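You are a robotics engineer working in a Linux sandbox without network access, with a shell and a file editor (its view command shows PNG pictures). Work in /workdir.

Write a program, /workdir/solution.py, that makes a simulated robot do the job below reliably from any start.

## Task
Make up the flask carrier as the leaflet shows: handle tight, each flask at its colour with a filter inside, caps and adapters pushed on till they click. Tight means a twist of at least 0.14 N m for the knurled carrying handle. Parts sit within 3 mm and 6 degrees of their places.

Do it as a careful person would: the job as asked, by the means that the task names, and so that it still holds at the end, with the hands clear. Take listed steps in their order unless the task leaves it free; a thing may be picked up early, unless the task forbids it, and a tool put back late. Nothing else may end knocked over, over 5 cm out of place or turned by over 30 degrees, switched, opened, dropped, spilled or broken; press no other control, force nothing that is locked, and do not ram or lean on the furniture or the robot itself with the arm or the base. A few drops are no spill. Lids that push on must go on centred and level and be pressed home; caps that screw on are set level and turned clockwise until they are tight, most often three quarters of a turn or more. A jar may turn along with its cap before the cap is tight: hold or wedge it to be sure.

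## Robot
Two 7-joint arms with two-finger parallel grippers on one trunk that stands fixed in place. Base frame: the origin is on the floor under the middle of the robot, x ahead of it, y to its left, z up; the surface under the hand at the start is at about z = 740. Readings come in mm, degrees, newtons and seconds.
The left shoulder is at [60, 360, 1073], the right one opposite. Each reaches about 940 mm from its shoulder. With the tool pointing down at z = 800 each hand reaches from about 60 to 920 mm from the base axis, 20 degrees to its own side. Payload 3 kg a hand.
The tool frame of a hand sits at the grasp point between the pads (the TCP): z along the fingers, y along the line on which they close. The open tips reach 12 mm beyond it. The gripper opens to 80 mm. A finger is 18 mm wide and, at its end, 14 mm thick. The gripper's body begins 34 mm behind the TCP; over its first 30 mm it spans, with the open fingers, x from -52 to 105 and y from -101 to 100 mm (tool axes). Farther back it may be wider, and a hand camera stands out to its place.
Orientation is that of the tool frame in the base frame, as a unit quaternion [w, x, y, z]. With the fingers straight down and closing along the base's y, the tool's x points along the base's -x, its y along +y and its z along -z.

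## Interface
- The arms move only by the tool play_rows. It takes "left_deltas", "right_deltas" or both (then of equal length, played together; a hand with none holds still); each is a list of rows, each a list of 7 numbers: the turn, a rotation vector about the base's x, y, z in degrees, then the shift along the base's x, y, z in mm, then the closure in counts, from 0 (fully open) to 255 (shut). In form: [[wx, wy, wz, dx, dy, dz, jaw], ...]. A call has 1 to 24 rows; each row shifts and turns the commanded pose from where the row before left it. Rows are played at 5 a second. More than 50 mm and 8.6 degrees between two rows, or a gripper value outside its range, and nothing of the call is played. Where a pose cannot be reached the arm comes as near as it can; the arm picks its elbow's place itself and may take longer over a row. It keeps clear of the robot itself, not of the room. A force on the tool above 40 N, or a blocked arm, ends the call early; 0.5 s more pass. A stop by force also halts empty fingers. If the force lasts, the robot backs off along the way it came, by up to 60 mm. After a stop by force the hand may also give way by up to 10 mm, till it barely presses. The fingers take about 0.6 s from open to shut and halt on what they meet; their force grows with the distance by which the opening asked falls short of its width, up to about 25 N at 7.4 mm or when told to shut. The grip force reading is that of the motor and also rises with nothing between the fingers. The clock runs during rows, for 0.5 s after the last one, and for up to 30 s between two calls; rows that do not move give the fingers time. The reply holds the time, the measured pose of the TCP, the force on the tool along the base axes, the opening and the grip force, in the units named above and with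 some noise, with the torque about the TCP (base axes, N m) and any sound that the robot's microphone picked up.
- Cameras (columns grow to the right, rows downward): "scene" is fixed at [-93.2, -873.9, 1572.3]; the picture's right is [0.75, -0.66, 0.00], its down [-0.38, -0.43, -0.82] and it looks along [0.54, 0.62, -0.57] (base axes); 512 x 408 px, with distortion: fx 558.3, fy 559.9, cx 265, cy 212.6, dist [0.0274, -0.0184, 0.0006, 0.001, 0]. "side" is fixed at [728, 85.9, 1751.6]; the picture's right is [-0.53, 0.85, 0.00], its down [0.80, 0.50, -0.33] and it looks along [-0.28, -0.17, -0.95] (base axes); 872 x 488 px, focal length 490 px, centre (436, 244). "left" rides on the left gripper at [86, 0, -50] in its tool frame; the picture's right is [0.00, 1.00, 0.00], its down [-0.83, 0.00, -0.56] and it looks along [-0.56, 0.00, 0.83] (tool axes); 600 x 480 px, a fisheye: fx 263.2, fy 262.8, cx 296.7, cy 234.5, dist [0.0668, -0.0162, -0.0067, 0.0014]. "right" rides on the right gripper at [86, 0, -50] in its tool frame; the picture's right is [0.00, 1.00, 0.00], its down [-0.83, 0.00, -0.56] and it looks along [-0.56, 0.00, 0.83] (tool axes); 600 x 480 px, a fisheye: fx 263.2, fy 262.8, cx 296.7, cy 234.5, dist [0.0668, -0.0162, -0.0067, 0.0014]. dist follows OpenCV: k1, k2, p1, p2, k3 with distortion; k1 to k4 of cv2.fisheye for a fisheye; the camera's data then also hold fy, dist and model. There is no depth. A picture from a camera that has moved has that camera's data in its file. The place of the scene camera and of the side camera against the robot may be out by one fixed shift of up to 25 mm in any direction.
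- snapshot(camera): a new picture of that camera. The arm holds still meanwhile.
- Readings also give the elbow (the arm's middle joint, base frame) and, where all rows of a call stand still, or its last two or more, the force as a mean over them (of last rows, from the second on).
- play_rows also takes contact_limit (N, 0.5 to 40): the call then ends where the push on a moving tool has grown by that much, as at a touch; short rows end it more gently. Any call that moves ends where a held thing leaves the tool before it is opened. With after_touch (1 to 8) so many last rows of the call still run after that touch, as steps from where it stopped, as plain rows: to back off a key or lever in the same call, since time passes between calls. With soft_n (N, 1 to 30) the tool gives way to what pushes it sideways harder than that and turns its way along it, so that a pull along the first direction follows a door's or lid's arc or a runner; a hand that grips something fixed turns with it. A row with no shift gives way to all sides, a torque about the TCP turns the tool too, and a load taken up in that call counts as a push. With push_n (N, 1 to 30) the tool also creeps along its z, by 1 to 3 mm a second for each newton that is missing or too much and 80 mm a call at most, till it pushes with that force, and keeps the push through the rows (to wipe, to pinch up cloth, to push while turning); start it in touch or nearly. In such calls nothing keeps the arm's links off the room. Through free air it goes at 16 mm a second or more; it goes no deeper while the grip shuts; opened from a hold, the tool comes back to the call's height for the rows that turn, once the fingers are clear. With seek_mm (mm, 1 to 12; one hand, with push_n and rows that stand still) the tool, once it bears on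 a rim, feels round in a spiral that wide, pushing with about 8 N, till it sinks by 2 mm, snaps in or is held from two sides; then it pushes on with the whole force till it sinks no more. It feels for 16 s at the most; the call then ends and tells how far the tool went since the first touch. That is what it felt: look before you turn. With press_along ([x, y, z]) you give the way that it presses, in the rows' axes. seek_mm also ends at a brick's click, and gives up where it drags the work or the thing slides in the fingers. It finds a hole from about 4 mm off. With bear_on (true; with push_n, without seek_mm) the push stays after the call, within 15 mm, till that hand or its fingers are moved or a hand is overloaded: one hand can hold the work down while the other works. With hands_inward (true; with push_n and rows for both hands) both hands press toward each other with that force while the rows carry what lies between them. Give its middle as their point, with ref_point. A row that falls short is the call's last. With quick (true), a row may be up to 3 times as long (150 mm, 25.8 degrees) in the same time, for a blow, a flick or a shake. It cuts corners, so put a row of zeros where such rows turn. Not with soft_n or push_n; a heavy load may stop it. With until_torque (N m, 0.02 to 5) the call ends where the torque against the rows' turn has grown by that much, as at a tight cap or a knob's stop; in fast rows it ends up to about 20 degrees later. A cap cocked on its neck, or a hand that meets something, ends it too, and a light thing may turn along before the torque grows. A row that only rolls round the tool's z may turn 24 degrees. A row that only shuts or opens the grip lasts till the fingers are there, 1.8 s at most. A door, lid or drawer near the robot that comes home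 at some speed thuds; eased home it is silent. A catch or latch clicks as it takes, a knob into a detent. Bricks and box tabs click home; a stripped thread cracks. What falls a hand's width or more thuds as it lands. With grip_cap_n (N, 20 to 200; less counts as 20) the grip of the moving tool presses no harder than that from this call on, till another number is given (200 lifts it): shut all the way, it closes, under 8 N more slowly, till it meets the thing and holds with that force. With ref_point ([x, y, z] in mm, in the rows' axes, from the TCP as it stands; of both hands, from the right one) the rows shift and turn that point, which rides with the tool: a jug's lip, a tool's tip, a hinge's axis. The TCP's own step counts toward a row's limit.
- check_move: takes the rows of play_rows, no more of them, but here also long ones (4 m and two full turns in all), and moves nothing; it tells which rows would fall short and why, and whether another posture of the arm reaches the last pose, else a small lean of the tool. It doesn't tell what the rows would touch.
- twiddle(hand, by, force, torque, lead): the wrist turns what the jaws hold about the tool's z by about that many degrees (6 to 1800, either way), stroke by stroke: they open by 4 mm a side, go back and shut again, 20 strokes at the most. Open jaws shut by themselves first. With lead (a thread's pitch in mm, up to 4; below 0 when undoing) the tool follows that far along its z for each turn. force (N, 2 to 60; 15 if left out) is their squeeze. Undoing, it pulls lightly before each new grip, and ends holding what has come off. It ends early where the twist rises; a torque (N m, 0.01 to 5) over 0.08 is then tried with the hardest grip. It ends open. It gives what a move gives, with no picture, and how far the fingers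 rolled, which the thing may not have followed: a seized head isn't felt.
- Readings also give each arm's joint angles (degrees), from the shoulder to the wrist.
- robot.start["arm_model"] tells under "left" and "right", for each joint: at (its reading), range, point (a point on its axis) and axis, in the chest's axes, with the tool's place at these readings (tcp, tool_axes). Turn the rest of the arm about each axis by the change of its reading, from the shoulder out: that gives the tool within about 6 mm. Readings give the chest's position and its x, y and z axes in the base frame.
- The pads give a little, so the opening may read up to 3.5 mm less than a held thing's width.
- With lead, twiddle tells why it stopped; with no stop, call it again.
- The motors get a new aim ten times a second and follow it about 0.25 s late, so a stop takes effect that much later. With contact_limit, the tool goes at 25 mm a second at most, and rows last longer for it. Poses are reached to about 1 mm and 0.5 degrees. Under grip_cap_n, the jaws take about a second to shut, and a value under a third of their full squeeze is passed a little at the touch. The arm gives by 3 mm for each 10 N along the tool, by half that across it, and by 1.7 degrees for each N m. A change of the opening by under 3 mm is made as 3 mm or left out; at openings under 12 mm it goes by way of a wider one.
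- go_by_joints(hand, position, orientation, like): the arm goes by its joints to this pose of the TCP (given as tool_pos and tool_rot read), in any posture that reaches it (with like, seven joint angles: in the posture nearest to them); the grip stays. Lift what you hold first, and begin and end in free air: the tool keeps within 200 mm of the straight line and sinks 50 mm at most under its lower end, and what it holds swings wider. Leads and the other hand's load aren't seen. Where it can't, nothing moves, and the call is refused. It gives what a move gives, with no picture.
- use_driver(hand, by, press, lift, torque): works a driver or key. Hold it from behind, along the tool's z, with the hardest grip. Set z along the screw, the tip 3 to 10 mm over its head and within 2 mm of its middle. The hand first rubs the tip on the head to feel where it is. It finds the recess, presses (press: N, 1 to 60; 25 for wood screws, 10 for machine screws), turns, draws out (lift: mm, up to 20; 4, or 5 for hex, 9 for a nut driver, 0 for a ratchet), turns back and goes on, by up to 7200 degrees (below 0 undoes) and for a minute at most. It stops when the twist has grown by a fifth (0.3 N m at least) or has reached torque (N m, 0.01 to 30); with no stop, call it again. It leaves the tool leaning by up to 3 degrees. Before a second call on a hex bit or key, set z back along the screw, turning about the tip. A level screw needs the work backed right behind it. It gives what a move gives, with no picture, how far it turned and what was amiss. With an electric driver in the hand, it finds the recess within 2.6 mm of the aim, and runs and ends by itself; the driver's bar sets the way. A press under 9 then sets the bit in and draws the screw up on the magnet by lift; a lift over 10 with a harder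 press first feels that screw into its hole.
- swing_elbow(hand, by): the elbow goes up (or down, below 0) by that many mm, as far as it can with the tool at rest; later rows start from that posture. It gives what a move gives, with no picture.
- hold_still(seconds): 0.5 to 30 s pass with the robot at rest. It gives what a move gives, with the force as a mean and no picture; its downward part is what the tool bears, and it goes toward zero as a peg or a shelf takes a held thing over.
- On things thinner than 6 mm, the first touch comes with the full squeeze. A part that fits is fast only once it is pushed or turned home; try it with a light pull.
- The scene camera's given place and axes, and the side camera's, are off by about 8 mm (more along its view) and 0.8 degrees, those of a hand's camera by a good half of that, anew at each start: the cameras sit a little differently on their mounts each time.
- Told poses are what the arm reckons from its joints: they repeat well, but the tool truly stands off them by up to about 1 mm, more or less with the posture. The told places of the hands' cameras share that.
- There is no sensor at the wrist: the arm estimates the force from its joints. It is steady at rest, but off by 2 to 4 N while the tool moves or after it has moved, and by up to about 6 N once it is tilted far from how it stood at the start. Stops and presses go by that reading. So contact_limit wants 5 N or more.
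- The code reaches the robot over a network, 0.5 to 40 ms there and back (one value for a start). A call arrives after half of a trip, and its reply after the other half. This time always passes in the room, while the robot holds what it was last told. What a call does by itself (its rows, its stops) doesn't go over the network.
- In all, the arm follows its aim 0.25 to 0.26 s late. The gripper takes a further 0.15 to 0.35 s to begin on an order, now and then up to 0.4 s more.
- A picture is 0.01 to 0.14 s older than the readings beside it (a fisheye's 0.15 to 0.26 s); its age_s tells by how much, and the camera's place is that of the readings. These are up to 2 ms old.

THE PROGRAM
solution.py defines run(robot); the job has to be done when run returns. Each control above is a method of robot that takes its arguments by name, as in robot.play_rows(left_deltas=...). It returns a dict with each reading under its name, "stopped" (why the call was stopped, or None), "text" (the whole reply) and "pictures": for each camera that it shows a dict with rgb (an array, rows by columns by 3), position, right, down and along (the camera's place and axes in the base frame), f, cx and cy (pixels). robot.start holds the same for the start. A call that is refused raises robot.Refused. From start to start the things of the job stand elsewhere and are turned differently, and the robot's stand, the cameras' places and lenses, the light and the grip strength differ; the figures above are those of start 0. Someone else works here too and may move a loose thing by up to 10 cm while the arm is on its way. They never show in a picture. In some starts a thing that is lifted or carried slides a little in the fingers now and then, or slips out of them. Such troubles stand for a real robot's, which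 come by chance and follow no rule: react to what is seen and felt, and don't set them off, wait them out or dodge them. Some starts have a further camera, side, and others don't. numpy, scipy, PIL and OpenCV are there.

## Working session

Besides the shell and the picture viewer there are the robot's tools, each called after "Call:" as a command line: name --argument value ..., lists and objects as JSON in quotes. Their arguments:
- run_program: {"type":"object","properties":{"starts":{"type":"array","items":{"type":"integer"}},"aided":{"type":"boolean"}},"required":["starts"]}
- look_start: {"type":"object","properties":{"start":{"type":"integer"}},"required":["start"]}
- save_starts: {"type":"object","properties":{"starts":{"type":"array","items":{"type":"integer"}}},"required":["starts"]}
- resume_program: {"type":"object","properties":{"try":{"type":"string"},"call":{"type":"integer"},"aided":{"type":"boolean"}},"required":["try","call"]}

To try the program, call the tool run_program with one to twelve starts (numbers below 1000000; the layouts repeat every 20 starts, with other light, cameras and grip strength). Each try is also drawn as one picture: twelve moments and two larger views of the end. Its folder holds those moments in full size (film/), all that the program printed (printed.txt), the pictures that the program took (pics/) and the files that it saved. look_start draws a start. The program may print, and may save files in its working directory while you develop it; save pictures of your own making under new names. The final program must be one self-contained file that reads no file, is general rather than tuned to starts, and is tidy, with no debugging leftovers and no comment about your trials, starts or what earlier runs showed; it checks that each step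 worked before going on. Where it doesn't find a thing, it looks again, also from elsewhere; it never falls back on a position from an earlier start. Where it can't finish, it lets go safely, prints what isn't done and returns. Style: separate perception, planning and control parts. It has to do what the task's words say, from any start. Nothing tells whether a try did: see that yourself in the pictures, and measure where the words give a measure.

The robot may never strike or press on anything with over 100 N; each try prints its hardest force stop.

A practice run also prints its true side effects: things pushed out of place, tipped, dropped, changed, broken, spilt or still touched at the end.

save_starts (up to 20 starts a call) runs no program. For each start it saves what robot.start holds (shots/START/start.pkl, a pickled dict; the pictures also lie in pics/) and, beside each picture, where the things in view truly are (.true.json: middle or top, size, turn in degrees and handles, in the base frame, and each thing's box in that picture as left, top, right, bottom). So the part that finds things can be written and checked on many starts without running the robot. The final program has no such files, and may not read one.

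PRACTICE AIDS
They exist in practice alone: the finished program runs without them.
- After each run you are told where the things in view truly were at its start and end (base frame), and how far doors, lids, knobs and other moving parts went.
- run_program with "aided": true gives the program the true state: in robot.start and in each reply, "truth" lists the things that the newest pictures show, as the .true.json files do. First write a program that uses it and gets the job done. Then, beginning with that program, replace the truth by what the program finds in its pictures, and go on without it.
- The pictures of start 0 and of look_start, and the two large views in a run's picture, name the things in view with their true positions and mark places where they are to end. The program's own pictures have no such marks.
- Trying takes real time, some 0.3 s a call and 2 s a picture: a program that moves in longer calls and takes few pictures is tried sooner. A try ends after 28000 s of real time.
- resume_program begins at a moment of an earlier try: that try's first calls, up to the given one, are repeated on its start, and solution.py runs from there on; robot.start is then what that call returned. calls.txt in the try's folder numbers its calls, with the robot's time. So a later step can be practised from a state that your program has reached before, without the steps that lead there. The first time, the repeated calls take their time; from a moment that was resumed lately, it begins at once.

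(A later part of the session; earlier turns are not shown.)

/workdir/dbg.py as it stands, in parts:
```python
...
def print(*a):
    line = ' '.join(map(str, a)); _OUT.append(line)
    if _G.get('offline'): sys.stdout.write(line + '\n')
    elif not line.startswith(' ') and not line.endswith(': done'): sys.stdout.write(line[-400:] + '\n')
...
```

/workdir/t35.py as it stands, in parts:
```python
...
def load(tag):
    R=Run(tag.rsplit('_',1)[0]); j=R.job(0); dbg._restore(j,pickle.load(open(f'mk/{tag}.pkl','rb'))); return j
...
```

Call:
run_program --starts '[68,57,58,59]' --aided true

```text
start 68: the program ran to its end; ended at 1411 s after 951 calls; force stops 1, the hardest at 40 N; side effects: none; picture: runs/023_start68/film.png
truly, at the start (base frame, mm): flask carrier middle [654.0, 8.0, 758.0], turned -41.0 degrees; red-taped flask middle [816.0, 284.0, 793.0], turned 19.0 degrees; white filter insert middle [545.0, -169.0, 753.0], turned -90.0 degrees; blue-taped flask middle [686.0, 342.0, 799.0], turned -90.0 degrees; white filter insert middle [545.0, -241.0, 753.0], turned -90.0 degrees; yellow-taped flask middle [752.0, 258.0, 799.0], turned -90.0 degrees; white filter insert middle [605.0, -169.0, 753.0], turned -90.0 degrees; green-taped flask middle [686.0, 258.0, 799.0], turned -90.0 degrees; white filter insert middle [567.0, -292.0, 750.0], turned -41.0 degrees; knurled carrying handle middle [762.0, -205.0, 824.0], turned -90.0 degrees; brown rubber cap middle [548.0, 342.0, 769.0], turned -90.0 degrees; angled steel adapter middle [680.0, -163.0, 790.0], turned -90.0 degrees; brown rubber cap middle [548.0, 234.0, 769.0], turned -22.0 degrees; angled steel adapter middle [680.0, -247.0, 790.0], turned -90.0 degrees;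 brown rubber cap middle [616.0, 342.0, 769.0], turned -90.0 degrees; angled steel adapter middle [778.0, -155.0, 751.0], turned -137.0 degrees
truly, at the end (base frame, mm): flask carrier middle [654.0, 8.0, 758.0], turned -41.0 degrees; red-taped flask middle [572.0, 79.0, 801.0], turned -15.0 degrees; white filter insert middle [573.0, 79.0, 854.0], turned -83.0 degrees; blue-taped flask middle [618.0, 40.0, 801.0], turned -86.0 degrees; white filter insert middle [689.0, -24.0, 854.0], turned 33.0 degrees; yellow-taped flask middle [690.0, -24.0, 801.0], turned 2.0 degrees; white filter insert middle [618.0, 40.0, 854.0], turned -114.0 degrees; green-taped flask middle [736.0, -63.0, 801.0], turned 95.0 degrees; white filter insert middle [736.0, -62.0, 854.0], turned -112.0 degrees; knurled carrying handle middle [654.0, 8.0, 834.0], turned -70.0 degrees; brown rubber cap middle [618.0, 40.0, 863.0], turned -101.0 degrees; angled steel adapter middle [630.0, 54.0, 911.0], turned -40.0 degrees; brown rubber cap middle [572.0, 79.0, 863.0], turned -40.0 degrees; angled steel adapter middle [584.0, 92.0, 911.0], turned -41.0 degrees; brown rubber cap middle [690.0, -24.0, 863.0], turned 64.0 degrees; angled steel adapter middle [747.0, -49.0, 911.0], turned -40.0 degrees
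yellow flask at yellow: it has shifted in the hand
adapter at blue: it has shifted in the hand
The carrier is made up.

start 57: the program ran to its end; ended at 1731 s after 1149 calls; force stops 0; side effects: none; picture: runs/023_start57/film.png
truly, at the start (base frame, mm): flask carrier middle [673.0, 59.0, 758.0], turned -116.0 degrees; red-taped flask middle [838.0, 387.0, 793.0], turned -21.0 degrees; white filter insert middle [529.0, -183.0, 753.0], turned -86.0 degrees; blue-taped flask middle [686.0, 342.0, 799.0], turned -90.0 degrees; white filter insert middle [534.0, -254.0, 753.0], turned -86.0 degrees; yellow-taped flask middle [752.0, 258.0, 799.0], turned -90.0 degrees; white filter insert middle [596.0, -151.0, 753.0], turned -112.0 degrees; green-taped flask middle [686.0, 258.0, 799.0], turned -90.0 degrees; white filter insert middle [607.0, -294.0, 752.0], turned -84.0 degrees; knurled carrying handle middle [748.0, -203.0, 824.0], turned -86.0 degrees; brown rubber cap middle [547.0, 392.0, 767.0], turned 27.0 degrees; angled steel adapter middle [669.0, -126.0, 753.0], turned 106.0 degrees; brown rubber cap middle [548.0, 258.0, 769.0], turned -90.0 degrees; angled steel adapter middle [669.0, -251.0, 790.0], turned -86.0 degrees; brown rubber cap middle [616.0, 342.0, 769.0], turned -90.0 degrees; angled steel adapter middle [725.0, -163.0, 790.0], turned -86.0 degrees
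truly, at the end (base frame, mm): flask carrier middle [673.0, 59.0, 758.0], turned -117.0 degrees; red-taped flask middle [722.0, 156.0, 801.0], turned 0.0 degrees; white filter insert middle [722.0, 156.0, 854.0], turned -24.0 degrees; blue-taped flask middle [695.0, 102.0, 801.0], turned -171.0 degrees; white filter insert middle [652.0, 17.0, 854.0], turned -66.0 degrees; yellow-taped flask middle [652.0, 17.0, 801.0], turned -56.0 degrees; white filter insert middle [695.0, 102.0, 854.0], turned 148.0 degrees; green-taped flask middle [625.0, -37.0, 801.0], turned -75.0 degrees; white filter insert middle [625.0, -37.0, 854.0], turned -51.0 degrees; knurled carrying handle middle [673.0, 59.0, 834.0], turned -57.0 degrees; brown rubber cap middle [625.0, -37.0, 863.0], turned -45.0 degrees; angled steel adapter middle [641.0, -45.0, 911.0], turned -116.0 degrees; brown rubber cap middle [722.0, 156.0, 863.0], turned -68.0 degrees; angled steel adapter middle [738.0, 147.0, 911.0], turned -117.0 degrees; brown rubber cap middle [652.0, 17.0, 863.0], turned -86.0 degrees; angled steel adapter middle [711.0, 94.0, 911.0], turned -117.0 degrees
green flask at green: the part slipped out of the hand
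cap at blue: it stuck 23 mm above its seat
cap at blue: it stuck 23 mm above its seat
cap at blue: it stuck 23 mm above its seat
adapter at red: it has shifted in the hand
adapter at red: it is turned by -3 degrees
The carrier is made up.

start 58: the program ran to its end; ended at 1997 s after 1254 calls; force stops 0; side effects: fl tube0 on the floor; fl flask1 on the floor; fl cup2 on the floor; fl cap3 on the floor; picture: runs/023_start58/film.png
truly, at the start (base frame, mm): flask carrier middle [582.0, -4.0, 758.0], turned 111.0 degrees; red-taped flask middle [795.0, 263.0, 793.0], turned 104.0 degrees; white filter insert middle [495.0, -219.0, 753.0], turned -90.0 degrees; blue-taped flask middle [636.0, 292.0, 799.0], turned -90.0 degrees; white filter insert middle [495.0, -291.0, 753.0], turned -90.0 degrees; yellow-taped flask middle [702.0, 208.0, 799.0], turned -90.0 degrees; white filter insert middle [508.0, -339.0, 751.0], turned -174.0 degrees; green-taped flask middle [636.0, 208.0, 799.0], turned -90.0 degrees; white filter insert middle [633.0, -365.0, 747.0], turned -168.0 degrees; knurled carrying handle middle [712.0, -255.0, 824.0], turned -90.0 degrees; brown rubber cap middle [498.0, 292.0, 769.0], turned -90.0 degrees; angled steel adapter middle [630.0, -213.0, 790.0], turned -90.0 degrees; brown rubber cap middle [467.0, 215.0, 769.0], turned -72.0 degrees; angled steel adapter middle [630.0, -297.0, 790.0], turned -90.0 degrees; brown rubber cap middle [566.0, 292.0, 769.0], turned -90.0 degrees; angled steel adapter middle [692.0, -213.0, 790.0], turned -90.0 degrees
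truly, at the end (base frame, mm): flask carrier middle [582.0, -4.0, 758.0], turned 110.0 degrees; red-taped flask middle [620.0, -106.0, 801.0], turned 81.0 degrees; white filter insert middle [620.0, -105.0, 854.0], turned -38.0 degrees; blue-taped flask middle [365.0, -271.0, 22.0], turned -56.0 degrees; white filter insert middle [565.0, 40.0, 854.0], turned -158.0 degrees; yellow-taped flask middle [565.0, 41.0, 801.0], turned -129.0 degrees; white filter insert middle [321.0, -303.0, 24.0], turned -51.0 degrees; green-taped flask middle [544.0, 97.0, 801.0], turned -115.0 degrees; white filter insert middle [544.0, 97.0, 854.0], turned -161.0 degrees; knurled carrying handle middle [582.0, -4.0, 834.0], turned -70.0 degrees; brown rubber cap middle [565.0, 41.0, 863.0], turned -129.0 degrees; angled steel adapter middle [273.0, -351.0, 17.0], turned 130.0 degrees; brown rubber cap middle [620.0, -106.0, 863.0], turned -96.0 degrees; angled steel adapter middle [603.0, -112.0, 911.0], turned 111.0 degrees; brown rubber cap middle [544.0, 97.0, 863.0], turned -115.0 degrees; angled steel adapter middle [564.0, -67.0, 766.0], turned 108.0 degrees
filter at blue: it has shifted in the hand
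adapter at blue: it has shifted in the hand
adapter at blue: it stuck 11 mm above its seat
adapter at blue: the part slipped out of the hand
adapter at blue: it has shifted in the hand
adapter at blue: it is not in its place
adapter at blue: the fingers shut to 23 mm
adapter at blue: the part slipped out of the hand
adapter at blue: it has shifted in the hand
adapter at blue: it is not in its place
adapter at blue: it is not in its place
adapter at blue: it is not in its place
adapter at blue: it is not in its place
Stopping: the adapter at blue could not be put in place
Not done: adapter at blue, adapter at yellow, adapter at green

start 59: the program ran to its end; ended at 1406 s after 954 calls; force stops 0; side effects: none; picture: runs/023_start59/film.png
truly, at the start (base frame, mm): flask carrier middle [602.0, 4.0, 758.0], turned 164.0 degrees; red-taped flask middle [799.0, 293.0, 793.0], turned -25.0 degrees; white filter insert middle [494.0, -229.0, 753.0], turned -86.0 degrees; blue-taped flask middle [636.0, 292.0, 799.0], turned -90.0 degrees; white filter insert middle [499.0, -300.0, 753.0], turned -86.0 degrees; yellow-taped flask middle [702.0, 208.0, 799.0], turned -90.0 degrees; white filter insert middle [554.0, -225.0, 753.0], turned -86.0 degrees; green-taped flask middle [636.0, 208.0, 799.0], turned -90.0 degrees; white filter insert middle [552.0, -290.0, 753.0], turned -81.0 degrees; knurled carrying handle middle [713.0, -249.0, 824.0], turned -86.0 degrees; brown rubber cap middle [498.0, 292.0, 769.0], turned -90.0 degrees; angled steel adapter middle [629.0, -213.0, 790.0], turned -86.0 degrees; brown rubber cap middle [498.0, 208.0, 769.0], turned -90.0 degrees; angled steel adapter middle [635.0, -297.0, 790.0], turned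 -86.0 degrees; brown rubber cap middle [566.0, 292.0, 769.0], turned -90.0 degrees; angled steel adapter middle [718.0, -188.0, 749.0], turned -126.0 degrees
truly, at the end (base frame, mm): flask carrier middle [602.0, 4.0, 758.0], turned 163.0 degrees; red-taped flask middle [706.0, -27.0, 801.0], turned -72.0 degrees; white filter insert middle [649.0, -9.0, 854.0], turned 34.0 degrees; blue-taped flask middle [648.0, -9.0, 801.0], turned -76.0 degrees; white filter insert middle [706.0, -28.0, 854.0], turned -57.0 degrees; yellow-taped flask middle [555.0, 17.0, 801.0], turned -107.0 degrees; white filter insert middle [499.0, 35.0, 854.0], turned -51.0 degrees; green-taped flask middle [499.0, 35.0, 801.0], turned -102.0 degrees; white filter insert middle [555.0, 18.0, 854.0], turned -98.0 degrees; knurled carrying handle middle [602.0, 4.0, 834.0], turned -61.0 degrees; brown rubber cap middle [555.0, 17.0, 863.0], turned -106.0 degrees; angled steel adapter middle [700.0, -44.0, 911.0], turned 160.0 degrees; brown rubber cap middle [706.0, -27.0, 863.0], turned -107.0 degrees; angled steel adapter middle [644.0, -27.0, 911.0], turned 164.0 degrees; brown rubber cap middle [499.0, 35.0, 863.0], turned -102.0 degrees; angled steel adapter middle [494.0, 18.0, 910.0], turned 163.0 degrees
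filter at red: the hand touched 10 mm early
adapter at green: the hand touched 3 mm early
adapter at green: it is turned by -4 degrees
The carrier is made up.
```

```bash
cd /workdir && cat show.sh && ./show.sh 023_start58 "adapter at blue" 170 220
```

```text
#!/bin/bash
# show.sh 017_start1 [fromPattern] [lines]
grep -v "in hand\|carrier True" runs/$1/debug.txt | sed -n "/${2:-survey}/,\$p" | head -${3:-100} | cut -c1-${4:-200}
   #656 t954 == state 15: adapter at blue
   #656 t954 choose 0.2s right tilt -20 pt [ 0.  0. 41.] depth 0.0 open 30.0 yaw -151 lean 16 cost 12.2
   #660 t959 confirm True q 0.26 at [ 629.5 -212.   788.9] tilt 3.9 | err [-0.5  1.  -1.1] true tilt 4
   #668 t969 took w 12.0 F 28.6 right tilt -20 pt [ 0.  0. 41.] depth 0.0 open 30.0 yaw -150 lean 17 cost 10.5
   #673 t979    NEW POS angled steel adapter [ 696. -213.  790.] yaw -90.0 tilt 4
   #673 t979 held q 0.37 moved [ 2.2  1.2 -6.3] at [582.  -54.8 982.2] tilt 11.5 | err [-2.   7.2  5.2] true tilt 4
   #673 t979 support cap q 0.45 at [599.  -48.  862.4] tilt 0.2
adapter at blue: it has shifted in the hand
   #674 t981 == state 16: adapter at blue
   #681 t990 held q 0.29 moved [ 3.7 -6.4  2.1] at [ 524.2  -16.5 1046.9] tilt 51.3 | err [-0.8 -3.5  2.9] true tilt 57
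   #684 t992 held q 0.40 moved [-0.6 -1.5  1.5] at [ 523.8  -16.1 1044.8] tilt 51.4 | err [-1.2 -3.1  0.8] true tilt 57
   #684 t992 show left tilt 110 pt [ 0.  0. 12.] depth 0 open 26.0 yaw -88 lean 59 cost 5.4
   #690 t1001 held q 0.63 moved [-0.2  0.4 -0. ] at [581.9 -54.2 973.7] tilt 0.2 | err [ 0.9 -1.2  2.7] true tilt 6
   #690 t1001 support cap q 0.45 at [598.6 -47.8 862.4] tilt 0.2
   #692 t1003 held q 0.71 moved [-0.2 -0.   0.2] at [582.2 -53.7 942.2] tilt 0.4 | err [ 0.2 -0.7  3.2] true tilt 6
   #692 t1003 support cap q 0.43 at [599.1 -48.  862.4] tilt 0.2
   #720 t1040 lower 11.0 False 927.8:-2 926.8:2 926.5:4 926.3:9 P926.5:6 P926.5:8 P926.3:7 P926.4:6 926.3:8 P925.9:10 P920.7:0 920.4:4 919.7:5 918.6:6 917.7:7 916.0:6 915.1:7 914.1:8 913.8:8 913.7:10 913.7:12 913.8:15 91
adapter at blue: it stuck 11 mm above its seat
   #722 t1043 == state 17: adapter at blue
   #724 t1045 [play_rows] stopped=stopped in row 8 (right hand): the held thing left the tool; the commanded pose is now the measured one heard=thud
adapter at blue: the part slipped out of the hand
   #725 t1046 == state 18: adapter at blue
   #728 t1049    NEW POS blue-taped flask [540. -83. 785.] yaw -140.0 tilt 110
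   #728 t1049    NEW POS white filter insert [492. -98. 765.] yaw 112.0 tilt 110
   #728 t1049    NEW POS angled steel adapter [ 432. -124.  760.] yaw -64.0 tilt 111
   #734 t1054 discover adapter 3/3 26s
   #734 t1054 choose 27.3s right tilt 25 pt [ 0.  0. 44.] depth 0.0 open 30.0 yaw 0 lean 20 cost 5.2
   #737 t1086 confirm True q 0.35 at [ 692.2 -296.5  788.8] tilt 4.3
   #745 t1096 took w 11.8 F 29.1 right tilt 25 pt [ 0.  0. 44.] depth 0.0 open 30.0 yaw -0 lean 21 cost 5.0
   #750 t1107 held q 0.39 moved [ 0.  -0.4  0. ] at [581.7 -55.1 974.8] tilt 0.2
   #750 t1107 support cap q 0.04 at [597.9 -48.6 862.4] tilt 0.2
   #752 t1109 held q 0.47 moved [-3.1  1.4  1.5] at [578.5 -57.8 941.9] tilt 3.0
   #752 t1109 support cap q 0.04 at [598.3 -48.6 862.4] tilt 0.2
adapter at blue: it has shifted in the hand
   #753 t1110 == state 19: adapter at blue
   #760 t1120 held q 0.46 moved [-0. -1.  0.] at [ 529.2   -7.5 1051.9] tilt 34.8
   #763 t1121 held q 0.47 moved [ 0.1 -0.1 -0. ] at [ 529.3   -7.4 1051.9] tilt 34.9
   #763 t1121 show left tilt 90 pt [ 0.  0. 12.] depth 0 open 26.0 yaw -102 lean 55 cost 1.8
   #769 t1131 held q 0.55 moved [-0.  -0.1 -0. ] at [581.  -55.5 975. ] tilt 0.2
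   #769 t1131 support cap q 0.04 at [598.1 -48.  862.4] tilt 0.2
   #771 t1132 held q 0.49 moved [-0.   0.4  0. ] at [582.2 -54.2 942.8] tilt 0.2
   #771 t1132 support cap q 0.04 at [598.1 -48.5 862.4] tilt 0.2
   #790 t1154 lower -4.7 False 933.3:-2 931.2:-1 929.5:-2 927.1:-1 925.3:-1 923.5:-1 920.1:-2 916.6:-1 913.0:-1 909.6:-2 908.6:-2 907.1:-2 905.8:-1 904.7:-0 904.0:-2 F [-0.3  1.6 -1.8]
   #793 t1157 seated adapter False q 0.06 dz -0.0 yaw 0.0 true 0.4 at [581.5 -54.8 910. ] tilt 0.0
   #801 t1169 seated adapter False q 0.10 dz -0.0 yaw 0.0 true 0.4 at [581.5 -54.8 910. ] tilt 0.0
adapter at blue: it is not in its place
   #801 t1169 == state 20: adapter at blue
   #810 t1180 discover adapter 3/3 28s
   #810 t1180 choose 34.8s left tilt 90 pt [ 0.  0. 12.] depth 6 open 30.0 yaw -156 lean 11 cost 17.7
   #820 t1223 confirm True q 0.35 at [ 429.  -123.7  763.4] tilt 117.5 | err [-1.   0.3  3.4] true tilt 111
   #823 t1231 confirm True q 0.37 at [ 430.2 -123.7  763.6] tilt 116.0 | err [0.2 0.3 3.6] true tilt 111
adapter at blue: the fingers shut to 23 mm
   #833 t1245 == state 21: adapter at blue
   #839 t1256    NEW POS blue-taped flask [537. -77. 785.] yaw -137.0 tilt 110
   #845 t1263 discover adapter 3/3 19s
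   #845 t1263 choose 26.6s right tilt 90 pt [ 0.  0. 12.] depth 0 open 30.0 yaw 32 lean 17 cost 14.2
   #851 t1294 confirm True q 0.31 at [ 442.6 -113.2  762.2] tilt 105.5 | err [11.6 10.8  2.2] true tilt 111
   #859 t1304 took w 11.5 F 29.2 right tilt 90 pt [ 0.  0. 12.] depth 4 open 30.0 yaw 33 lean 15 cost 15.4
   #861 t1306    NEW POS blue-taped flask [540. -77. 831.] yaw -133.0 tilt 105
   #861 t1306    NEW POS white filter insert [491. -96. 817.] yaw 114.0 tilt 105
   #861 t1306 held q 0.33 moved [-11.    0.   15.3] at [ 448.1 -109.5  798.6] tilt 131.4 | err [ 17.1  14.5 -14.4] true tilt 111
   #863 t1308 [play_rows] stopped=stopped in row 6 (right hand): the held thing left the tool; the commanded pose is now the measured one heard=thud, thud, thud
adapter at blue: the part slipped out of the hand
   #864 t1310 == state 22: adapter at blue
   #867 t1312    NEW POS blue-taped flask [ 365. -271.   22.] yaw -56.0 tilt 87
   #867 t1312    NEW POS white filter insert [ 321. -303.   24.] yaw -51.0 tilt 88
   #867 t1312    NEW POS angled steel adapter [ 273. -351.   17.] yaw 130.0 tilt 84
   #873 t1319 discover adapter 2/3 43s
   #882 t1361 discover adapter 3/3 19s
   #882 t1361 choose 70.7s right tilt 3 pt [ 0.  0. 50.] depth 0.0 open 30.0 yaw -0 lean 1 cost 17.8
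   #885 t1391 confirm True q 0.23 at [ 691.7 -212.3  788.7] tilt 4.4 | err [-4.3  0.7 -1.3] true tilt 4
   #893 t1401 took w 11.8 F 28.8 right tilt 3 pt [ 0.  0. 50.] depth 0.0 open 30.0 yaw -1 lean 1 cost 11.5
   #898 t1412 held q 0.49 moved [-1.7 -0.9 -1.7] at [580.  -53.9 976.7] tilt 6.3 | err [2.  2.1 0.7] true tilt 0
   #898 t1412 support cap q 0.01 at [598.4 -48.3 862.4] tilt 0.2
adapter at blue: it has shifted in the hand
   #899 t1413 == state 23: adapter at blue
   #907 t1428 held q 0.47 moved [-2.8  0.6  0.6] at [ 554.4  -35.2 1035.3] tilt 50.4 | err [-0.6 -0.2  0.3] true tilt 51
   #910 t1430 held q 0.47 moved [-0.1 -0.2  0.1] at [ 554.3  -35.3 1035.1] tilt 50.4 | err [-0.7  0.7  0.1] true tilt 51
   #910 t1430 show left tilt 90 pt [ 0.  0. 12.] depth 0 open 26.0 yaw -98 lean 47 cost 1.5
   #917 t1444 held q 0.50 moved [0.1 0.  0.2] at [581.  -55.4 975.6] tilt 0.2 | err [-1.   1.6  1.6] true tilt 3
   #917 t1444 support cap q 0.01 at [598.6 -48.4 862.4] tilt 0.2
   #919 t1446 held q 0.55 moved [ 0.1 -0.1  0.1] at [582.7 -55.  941.7] tilt 0.3 | err [-0.3  1.   1.7] true tilt 3
   #919 t1446 support cap q 0.01 at [598.4 -48.3 862.4] tilt 0.2
   #940 t1469 lower -5.3 False 939.7:-0 937.7:-0 935.7:0 933.7:0 931.5:2 929.6:1 926.2:-1 922.7:0 918.9:2 917.8:2 916.7:1 915.7:1 914.2:0 913.2:0 912.1:1 910.9:0 909.8:1 F [0.9 0.4 0.7]
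   #941 t1471 [play_rows] stopped=None heard=thud
   #943 t1472    NEW POS angled steel adapter [564. -66. 766.] yaw 117.0 tilt 93
   #943 t1472 seated adapter False q 0.04 dz -0.0 yaw 0.0 true 0.4 at [581.8 -54.6 910. ] tilt 0.0
   #951 t1485 seated adapter False q 0.08 dz -0.0 yaw 0.0 true 0.4 at [581.8 -54.6 910. ] tilt 0.0
adapter at blue: it is not in its place
   #951 t1485 == state 24: adapter at blue
   #960 t1495 discover adapter 2/3 45s
   #969 t1536 discover adapter 3/3 26s
   #969 t1536 choose 86.7s left tilt 90 pt [ 0.  0. 12.] depth 6 open 30.0 yaw -174 lean 1 cost 17.9
   #977 t1578 confirm True q 0.41 at [658.8  21.1 748. ] tilt 90.1
   #985 t1589 took w 11.3 F 28.6 left tilt 90 pt [ 0.  0. 12.] depth 7.5 open 30.0 yaw -177 lean 0 cost 17.7
   #987 t1591 held q 0.26 moved [-0.1  0.1 -0.2] at [658.1  20.9 802.2] tilt 89.9
   #995 t1604 held q 0.38 moved [ 0.1  0.  -0.4] at [ 531.3    3.5 1030.5] tilt 45.8
   #998 t1606 held q 0.41 moved [ 0.1 -0.  -0. ] at [ 531.3    3.6 1030.5] tilt 45.9
   #998 t1606 show right tilt 15 pt [ 0.  0. 43.] depth 0.0 open 26.0 yaw 172 lean 58 cost 6.1
   #1006 t1616 took w 12.0 F 28.8 right tilt 15 pt [ 0.  0. 43.] depth 0.0 open 26.0 yaw 172 lean 58 cost 6.1
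   #1010 t1619 held q 0.40 moved [ 0.1 -0.3  0.2] at [ 531.4    3.9 1030.4] tilt 45.9
   #1011 t1621 hand_over True 1.2s
   #1011 t1621 == state 25: adapter at blue
   #1016 t1628 held q 0.40 moved [0.1 0.6 0.1] at [582.1 -55.3 974.5] tilt 0.4
   #1016 t1628 support cap q 0.02 at [598.1 -48.7 862.4] tilt 0.2
   #1018 t1629 held q 0.41 moved [ 0.  -0.8  0.1] at [581.9 -54.2 941.8] tilt 0.1
   #1018 t1629 support cap q 0.02 at [598.  -48.7 862.4] tilt 0.2
   #1039 t1653 lower -5.0 False 933.9:-0 931.8:-0 929.7:0 927.4:1 925.7:1 923.6:0 919.8:0 916.8:1 912.7:0 911.8:-0 910.5:-0 909.6:0 908.4:-1 907.2:1 906.2:1 905.1:1 903.9:1 F [0.4 1.3 0.5]
   #1042 t1656    NEW POS angled steel adapter [566. -69. 766.] yaw 123.0 tilt 94
   #1042 t1656 seated adapter False q 0.05 dz -0.0 yaw 0.0 true 0.3 at [581.5 -55.  910. ] tilt 0.0
   #1051 t1669 seated adapter False q 0.09 dz -0.0 yaw 0.0 true 0.3 at [581.5 -55.  910. ] tilt 0.0
adapter at blue: it is not in its place
   #1051 t1669 == state 26: adapter at blue
   #1060 t1680 discover adapter 3/3 29s
   #1060 t1680 choose 49.1s left tilt 70 pt [ 0. 23. 70.] depth 0 open 30.0 yaw -114 lean 48 cost 35.9
   #1068 t1722 confirm True q 0.38 at [534.1 -13.5 770. ] tilt 112.9
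   #1076 t1736 took w 11.5 F 29.2 left tilt 70 pt [ 0. 23. 70.] depth 4 open 30.0 yaw -116 lean 48 cost 35.5
   #1078 t1738 held q 0.50 moved [-0.6 -0.1  1.7] at [534.4 -13.2 822.8] tilt 108.7
   #1078 t1738 show None
   #1078 t1738 hand_over False 0.0s
   #1084 t1750 set_down True 0.8s at [ 525.4 -258.   754. ] tilt 90.0
   #1084 t1750 == state 27: adapter at blue
   #1084 t1750 choose 16.3s right tilt 90 pt [ 0.  0. 12.] depth 7.5 open 30.0 yaw 132 lean 0 cost 19.3
   #1085 t1750 [check] left hand would fall short: row 12, 13, 14, 15, 16, 17, 18, 19, 20 (row 12: joint 2, 7 at its end (1 is at the shoulder); short by 21.0 mm and 5.0 degrees; another posture of the arm reaches the la
   #1094 t1781 confirm True q 0.40 at [ 525.3 -259.1  754.1] tilt 90.2
   #1101 t1791 took w 11.3 F 29.3 right tilt 90 pt [ 0.  0. 12.] depth 7.5 open 30.0 yaw 131 lean 0 cost 17.7
   #1103 t1793 held q 0.20 moved [-1.7 -0.   2.9] at [ 524.4 -258.2  804.8] tilt 92.9
   #1111 t1805 held q 0.44 moved [ 1.5  0.2 -3.2] at [ 531.7   -5.8 1031.8] tilt 45.2
   #1114 t1807 held q 0.47 moved [ 0.1  0.  -0. ] at [ 531.7   -5.9 1031.7] tilt 45.2
   #1114 t1807 show left tilt 15 pt [ 0.  0. 43.] depth 0.0 open 26.0 yaw -172 lean 57 cost 6.1
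   #1122 t1817 took w 12.0 F 29.1 left tilt 15 pt [ 0.  0. 43.] depth 0.0 open 26.0 yaw -172 lean 57 cost 6.1
   #1126 t1820 held q 0.41 moved [-0.  -0.1  0. ] at [ 531.6   -5.9 1031.7] tilt 45.5
   #1127 t1822 hand_over True 1.1s
   #1127 t1822 == state 28: adapter at blue
   #1132 t1828 held q 0.52 moved [-0.   0.4 -0. ] at [582.1 -55.2 975.8] tilt 0.4
   #1132 t1828 support cap q 0.01 at [599.  -48.8 862.4] tilt 0.2
   #1134 t1830 held q 0.53 moved [-0.1  0.3 -0.1] at [582.9 -56.  942.2] tilt 0.8
   #1134 t1830 support cap q 0.02 at [598.6 -49.5 862.4] tilt 0.2
   #1153 t1851 lower -4.6 False 933.0:0 931.2:1 929.6:1 927.6:0 925.0:1 921.8:1 918.2:1 914.9:2 911.6:1 909.8:1 908.8:1 907.8:1 906.5:1 905.6:1 904.4:2 F [ 1.9 -0.6  1.6]
   #1156 t1854 seated adapter False q 0.06 dz -0.0 yaw 0.0 true 0.6 at [582.1 -55.7 910. ] tilt 0.0
   #1163 t1861 seated adapter False q 0.09 dz -0.0 yaw 0.0 true 0.6 at [582.1 -55.7 910. ] tilt 0.0
adapter at blue: it is not in its place
   #1163 t1861 == state 29: adapter at blue
   #1175 t1876 discover adapter 3/3 28s
   #1175 t1876 choose 47.4s right tilt 15 pt [ 0.  1. 46.] depth 0.0 open 1.0 yaw 50 lean 15 cost 38.3
   #1181 t1912 confirm True q 0.35 at [466.8 -34.3 748.2] tilt 90.0
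   #1184 t1914 confirm True q 0.33 at [467.1 -34.3 748.1] tilt 90.1
   #1190 t1923 took w 11.3 F 29.6 right tilt 90 pt [ 0.  0. 12.] depth 7.5 open 30.0 yaw 53 lean 0 cost 17.2
   #1192 t1925 held q 0.22 moved [-0.  -0.1  0.5] at [467.2 -33.6 801.3] tilt 90.4
   #1199 t1934 held q 0.36 moved [ 0.3 -0.   0.3] at [ 560.2   -4.1 1012.9] tilt 59.5
   #1202 t1935 held q 0.41 moved [ 0.   0.  -0.2] at [ 560.2   -4.2 1013. ] tilt 59.5
   #1202 t1935 show left tilt 15 pt [ 0.  0. 43.] depth 0.0 open 26.0 yaw -8 lean 55 cost 5.2
   #1210 t1945 took w 12.0 F 28.8 left tilt 15 pt [ 0.  0. 43.] depth 0.0 open 26.0 yaw -8 lean 55 cost 5.2
   #1214 t1948 held q 0.49 moved [ 0.2 -0.  -0.1] at [ 560.    -4.2 1013.1] tilt 59.2
   #1215 t1950 hand_over True 1.1s
   #1215 t1950 == state 30: adapter at blue
   #1220 t1959 held q 0.46 moved [-0.   0.5 -0. ] at [582.8 -56.4 974.3] tilt 0.3
   #1220 t1959 support cap q 0.01 at [598.5 -49.5 862.4] tilt 0.2
   #1222 t1961 held q 0.44 moved [-0.1 -0.4 -0.2] at [581.7 -55.3 942.5] tilt 0.4
   #1222 t1961 support cap q 0.02 at [598.5 -49.3 862.4] tilt 0.2
   #1242 t1983 lower -4.6 False 932.4:1 930.3:0 928.4:0 926.8:1 924.8:1 922.3:1 918.8:0 915.5:0 912.0:0 910.9:-0 909.7:-0 908.8:-0 907.1:-0 906.0:-0 904.8:-0 903.6:-0 F [ 1.5 -0.8 -0.4]
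   #1245 t1986 seated adapter False q 0.06 dz -0.0 yaw 0.0 true 0.6 at [581.9 -55.5 910. ] tilt 0.0
   #1252 t1993 seated adapter False q 0.08 dz -0.0 yaw 0.0 true 0.6 at [581.9 -55.5 910. ] tilt 0.0
adapter at blue: it is not in its place
Stopping: the adapter at blue could not be put in place
Not done: adapter at blue, adapter at yellow, adapter at green
   #1254 t1997 end cpu 477
```

View /workdir/runs/023_start58/film.png

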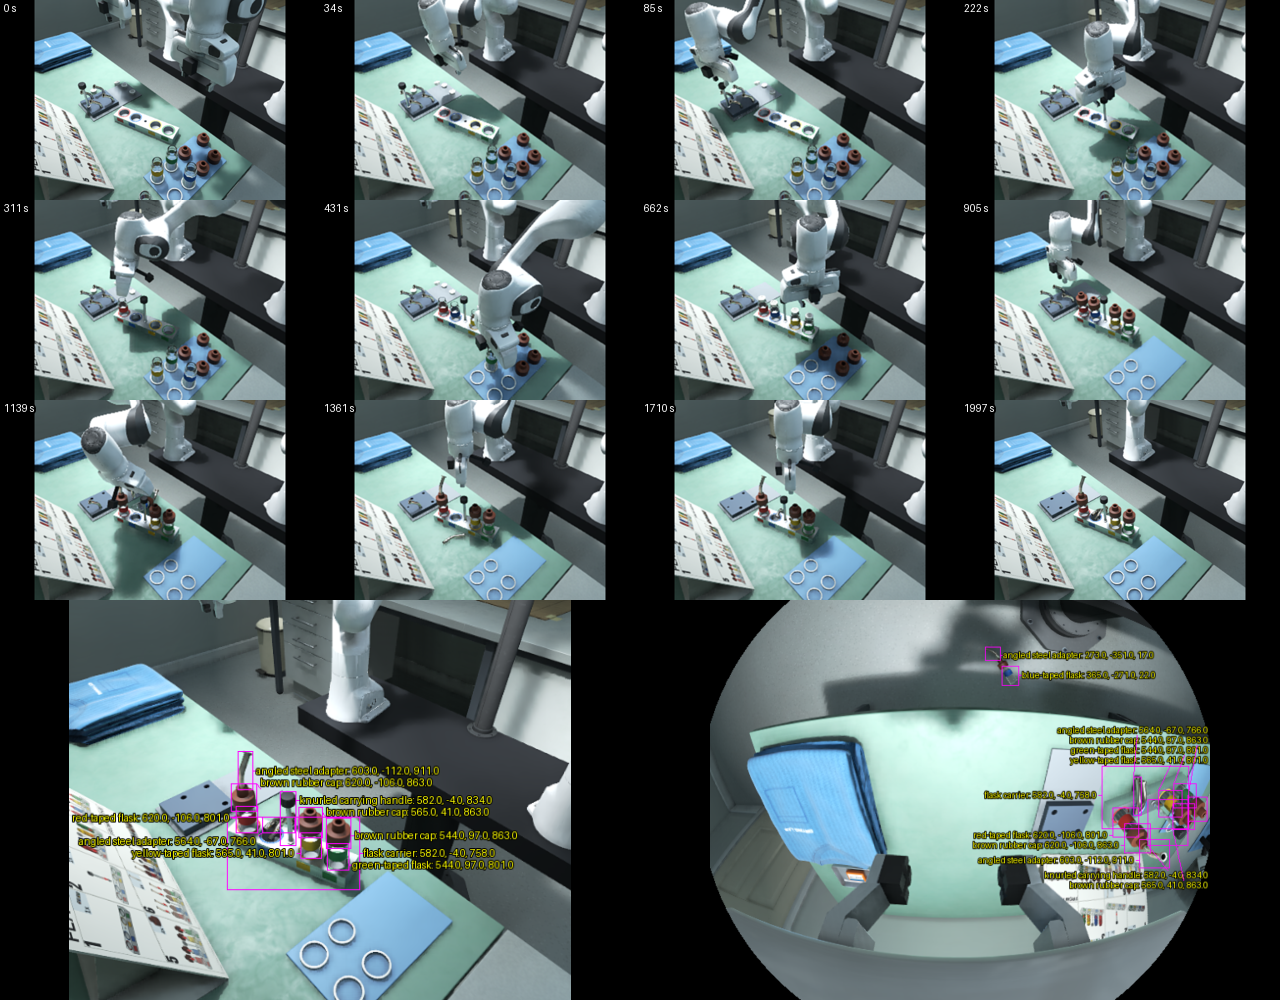

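```bash
cd /workdir && grep -n "#720\|#69[0-9] \|#72[0-9] \|#68[0-9] \|#67[0-9] \|#66[0-9] " runs/023_start58/debug.txt | cut -c1-600; python3 - <<'E'
import pickle,numpy as np
L=pickle.load(open('runs/023_start58/log.pkl','rb'))['log']
for i in range(692,726):
    n,k,r=L[i]
    if isinstance(r,dict) and 'right_tool_pos' in r: print(i+1,n,r['right_tool_pos'],r.get('right_mean force'),r['right_torque'],r['right_gripper_width'],r.get('heard'))
E
```

```text
244:   #660 t959 confirm True q 0.26 at [ 629.5 -212.   788.9] tilt 3.9 | err [-0.5  1.  -1.1] true tilt 4
245:   #668 t969 took w 12.0 F 28.6 right tilt -20 pt [ 0.  0. 41.] depth 0.0 open 30.0 yaw -150 lean 17 cost 10.5
246:   #673 t979    in hand: true [19.7  3.9  2.8] tilt 4 believed [15.3  8.8  2.7] w 12.0
247:   #673 t979    NEW POS angled steel adapter [ 696. -213.  790.] yaw -90.0 tilt 4
248:   #673 t979 held q 0.37 moved [ 2.2  1.2 -6.3] at [582.  -54.8 982.2] tilt 11.5 | err [-2.   7.2  5.2] true tilt 4
249:   #673 t979 carrier True q 0.72 yaw 110.2 at [581.6  -3.2 758. ] tilt 0.0 | err [-0.4  0.8 -0. ] true tilt 0
250:   #673 t979 support cap q 0.45 at [599.  -48.  862.4] tilt 0.2
252:   #674 t981 == state 16: adapter at blue
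253:   #680 t990    in hand: true [18.8  3.6  2.1] tilt 57 believed [17.5 10.  -3.6] w 12.0
254:   #681 t990    in hand: true [18.8  3.6  2.1] tilt 57 believed [17.5 10.  -3.6] w 12.0
255:   #681 t990 held q 0.29 moved [ 3.7 -6.4  2.1] at [ 524.2  -16.5 1046.9] tilt 51.3 | err [-0.8 -3.5  2.9] true tilt 57
256:   #683 t992    in hand: true [18.6  3.5  2. ] tilt 57 believed [21.4  3.5 -1.7] w 12.0
257:   #684 t992    in hand: true [18.6  3.5  2. ] tilt 57 believed [21.4  3.5 -1.7] w 12.0
258:   #684 t992 held q 0.40 moved [-0.6 -1.5  1.5] at [ 523.8  -16.1 1044.8] tilt 51.4 | err [-1.2 -3.1  0.8] true tilt 57
259:   #684 t992 show left tilt 110 pt [ 0.  0. 12.] depth 0 open 26.0 yaw -88 lean 59 cost 5.4
260:   #690 t1001    in hand: true [19.7  3.7  2.3] tilt 6 believed [20.6  2.  -0.3] w 12.0
261:   #690 t1001 held q 0.63 moved [-0.2  0.4 -0. ] at [581.9 -54.2 973.7] tilt 0.2 | err [ 0.9 -1.2  2.7] true tilt 6
262:   #690 t1001 carrier True q 0.63 yaw 110.6 at [581.   -3.3 758. ] tilt 0.0 | err [-1.   0.7 -0. ] true tilt 0
263:   #690 t1001 support cap q 0.45 at [598.6 -47.8 862.4] tilt 0.2
264:   #692 t1003    in hand: true [19.   2.9  2.8] tilt 6 believed [20.4  2.4 -0.3] w 12.0
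265:   #692 t1003 held q 0.71 moved [-0.2 -0.   0.2] at [582.2 -53.7 942.2] tilt 0.4 | err [ 0.2 -0.7  3.2] true tilt 6
266:   #692 t1003 carrier True q 0.72 yaw 110.6 at [581.4  -3.5 758. ] tilt 0.0 | err [-0.6  0.5 -0. ] true tilt 0
267:   #692 t1003 support cap q 0.43 at [599.1 -48.  862.4] tilt 0.2
268:   #720 t1040 lower 11.0 False 927.8:-2 926.8:2 926.5:4 926.3:9 P926.5:6 P926.5:8 P926.3:7 P926.4:6 926.3:8 P925.9:10 P920.7:0 920.4:4 919.7:5 918.6:6 917.7:7 916.0:6 915.1:7 914.1:8 913.8:8 913.7:10 913.7:12 913.8:15 913.7:19 913.8:8 F [0.6 0.4 7.5]
270:   #722 t1043 == state 17: adapter at blue
271:   #724 t1045 [play_rows] stopped=stopped in row 8 (right hand): the held thing left the tool; the commanded pose is now the measured one heard=thud
273:   #725 t1046 == state 18: adapter at blue
274:   #728 t1049    NEW POS blue-taped flask [540. -83. 785.] yaw -140.0 tilt 110
275:   #728 t1049    NEW POS white filter insert [492. -98. 765.] yaw 112.0 tilt 110
276:   #728 t1049    NEW POS angled steel adapter [ 432. -124.  760.] yaw -64.0 tilt 111
693 play_rows [600.1, -47.9, 929.5] None [-0.04, 0.02, 0.2] 12.0 None
694 play_rows [600.1, -46.6, 928.2] None [-0.16, 0.11, 0.23] 12.0 None
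695 play_rows [600.7, -47.2, 928.0] None [-0.08, 0.03, 0.18] 12.0 None
696 play_rows [599.9, -48.1, 929.2] None [-0.04, -0.02, 0.22] 12.0 None
697 play_rows [600.1, -48.0, 927.8] [-0.44, 0.7, -1.71] [-0.03, 0.03, 0.22] 12.0 None
698 play_rows [600.1, -47.6, 926.8] [0.14, 0.45, 1.87] [0.02, 0.15, 0.22] 12.0 None
699 play_rows [600.5, -47.3, 926.5] [-0.24, 0.25, 4.42] [0.0, 0.21, 0.23] 12.0 None
700 play_rows [600.6, -47.3, 926.3] [-0.77, 0.29, 8.53] [0.01, 0.16, 0.23] 12.0 None
701 play_rows [600.2, -46.2, 926.5] [-0.93, 1.01, 6.39] [-0.23, 0.18, 0.26] 12.0 None
702 play_rows [598.9, -46.5, 926.5] [-0.43, 0.28, 7.53] [-0.09, 0.18, 0.31] 12.0 None
703 play_rows [599.5, -47.9, 926.3] [-0.93, 1.74, 7.2] [-0.1, 0.1, 0.35] 12.0 None
704 play_rows [599.9, -48.2, 926.4] [-0.03, 1.63, 5.87] [-0.09, 0.14, 0.29] 12.0 None
705 play_rows [600.3, -48.0, 926.3] [-0.06, 1.15, 7.76] [-0.04, 0.19, 0.31] 12.0 None
706 play_rows [601.0, -48.4, 925.9] [-1.2, 1.54, 9.9] [-0.09, 0.02, 0.16] 12.0 None
707 play_rows [601.5, -48.1, 920.7] [-0.71, 1.07, 0.03] [-0.18, 0.01, 0.15] 12.0 None
708 play_rows [601.4, -48.1, 920.4] [0.03, 0.79, 3.6] [-0.16, 0.03, 0.17] 12.0 None
709 play_rows [601.6, -48.0, 919.7] [-0.89, 0.79, 4.53] [-0.26, 0.03, 0.21] 12.0 None
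710 play_rows [602.1, -48.3, 918.6] [-0.34, 0.7, 6.23] [-0.21, 0.1, 0.22] 12.0 None
711 play_rows [601.7, -48.2, 917.7] [-0.16, 0.35, 7.22] [-0.13, 0.05, 0.23] 12.0 None
712 play_rows [601.5, -48.2, 916.0] [1.1, 0.46, 5.84] [-0.15, 0.13, 0.24] 12.0 None
713 play_rows [602.0, -48.1, 915.1] [-0.41, -0.06, 6.7] [-0.09, 0.0, 0.24] 12.0 None
714 play_rows [601.8, -48.2, 914.1] [0.41, -0.7, 7.71] [-0.04, -0.02, 0.23] 12.0 None
715 play_rows [602.1, -48.1, 913.8] [-0.23, -0.52, 8.22] [-0.14, 0.0, 0.19] 12.0 None
716 play_rows [602.0, -48.0, 913.7] [-0.07, -0.93, 10.16] [-0.15, 0.03, 0.18] 12.0 None
717 play_rows [602.1, -47.9, 913.7] [-0.31, -1.27, 12.22] [-0.17, 0.05, 0.17] 12.0 None
718 play_rows [602.5, -47.5, 913.8] [-1.16, -0.32, 15.06] [-0.34, 0.0, 0.21] 12.0 None
719 play_rows [602.6, -47.4, 913.7] [-1.08, -0.84, 18.52] [-0.31, 0.06, 0.21] 12.0 None
720 play_rows [602.1, -47.8, 913.8] [0.62, 0.37, 7.51] [-0.25, -0.06, 0.2] 12.0 None
721 play_rows [601.1, -48.4, 935.4] None [-0.39, 0.03, 0.19] 12.0 None
722 play_rows [602.3, -47.4, 938.9] None [-0.07, -0.07, 0.24] 12.0 None
724 play_rows [568.6, -26.8, 1002.5] None [-0.13, 0.15, 0.4] 0.0 thud
725 hold_still [568.7, -26.7, 1002.5] [0.36, 2.26, -1.84] [-0.06, 0.15, 0.38] 0.0 None
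```

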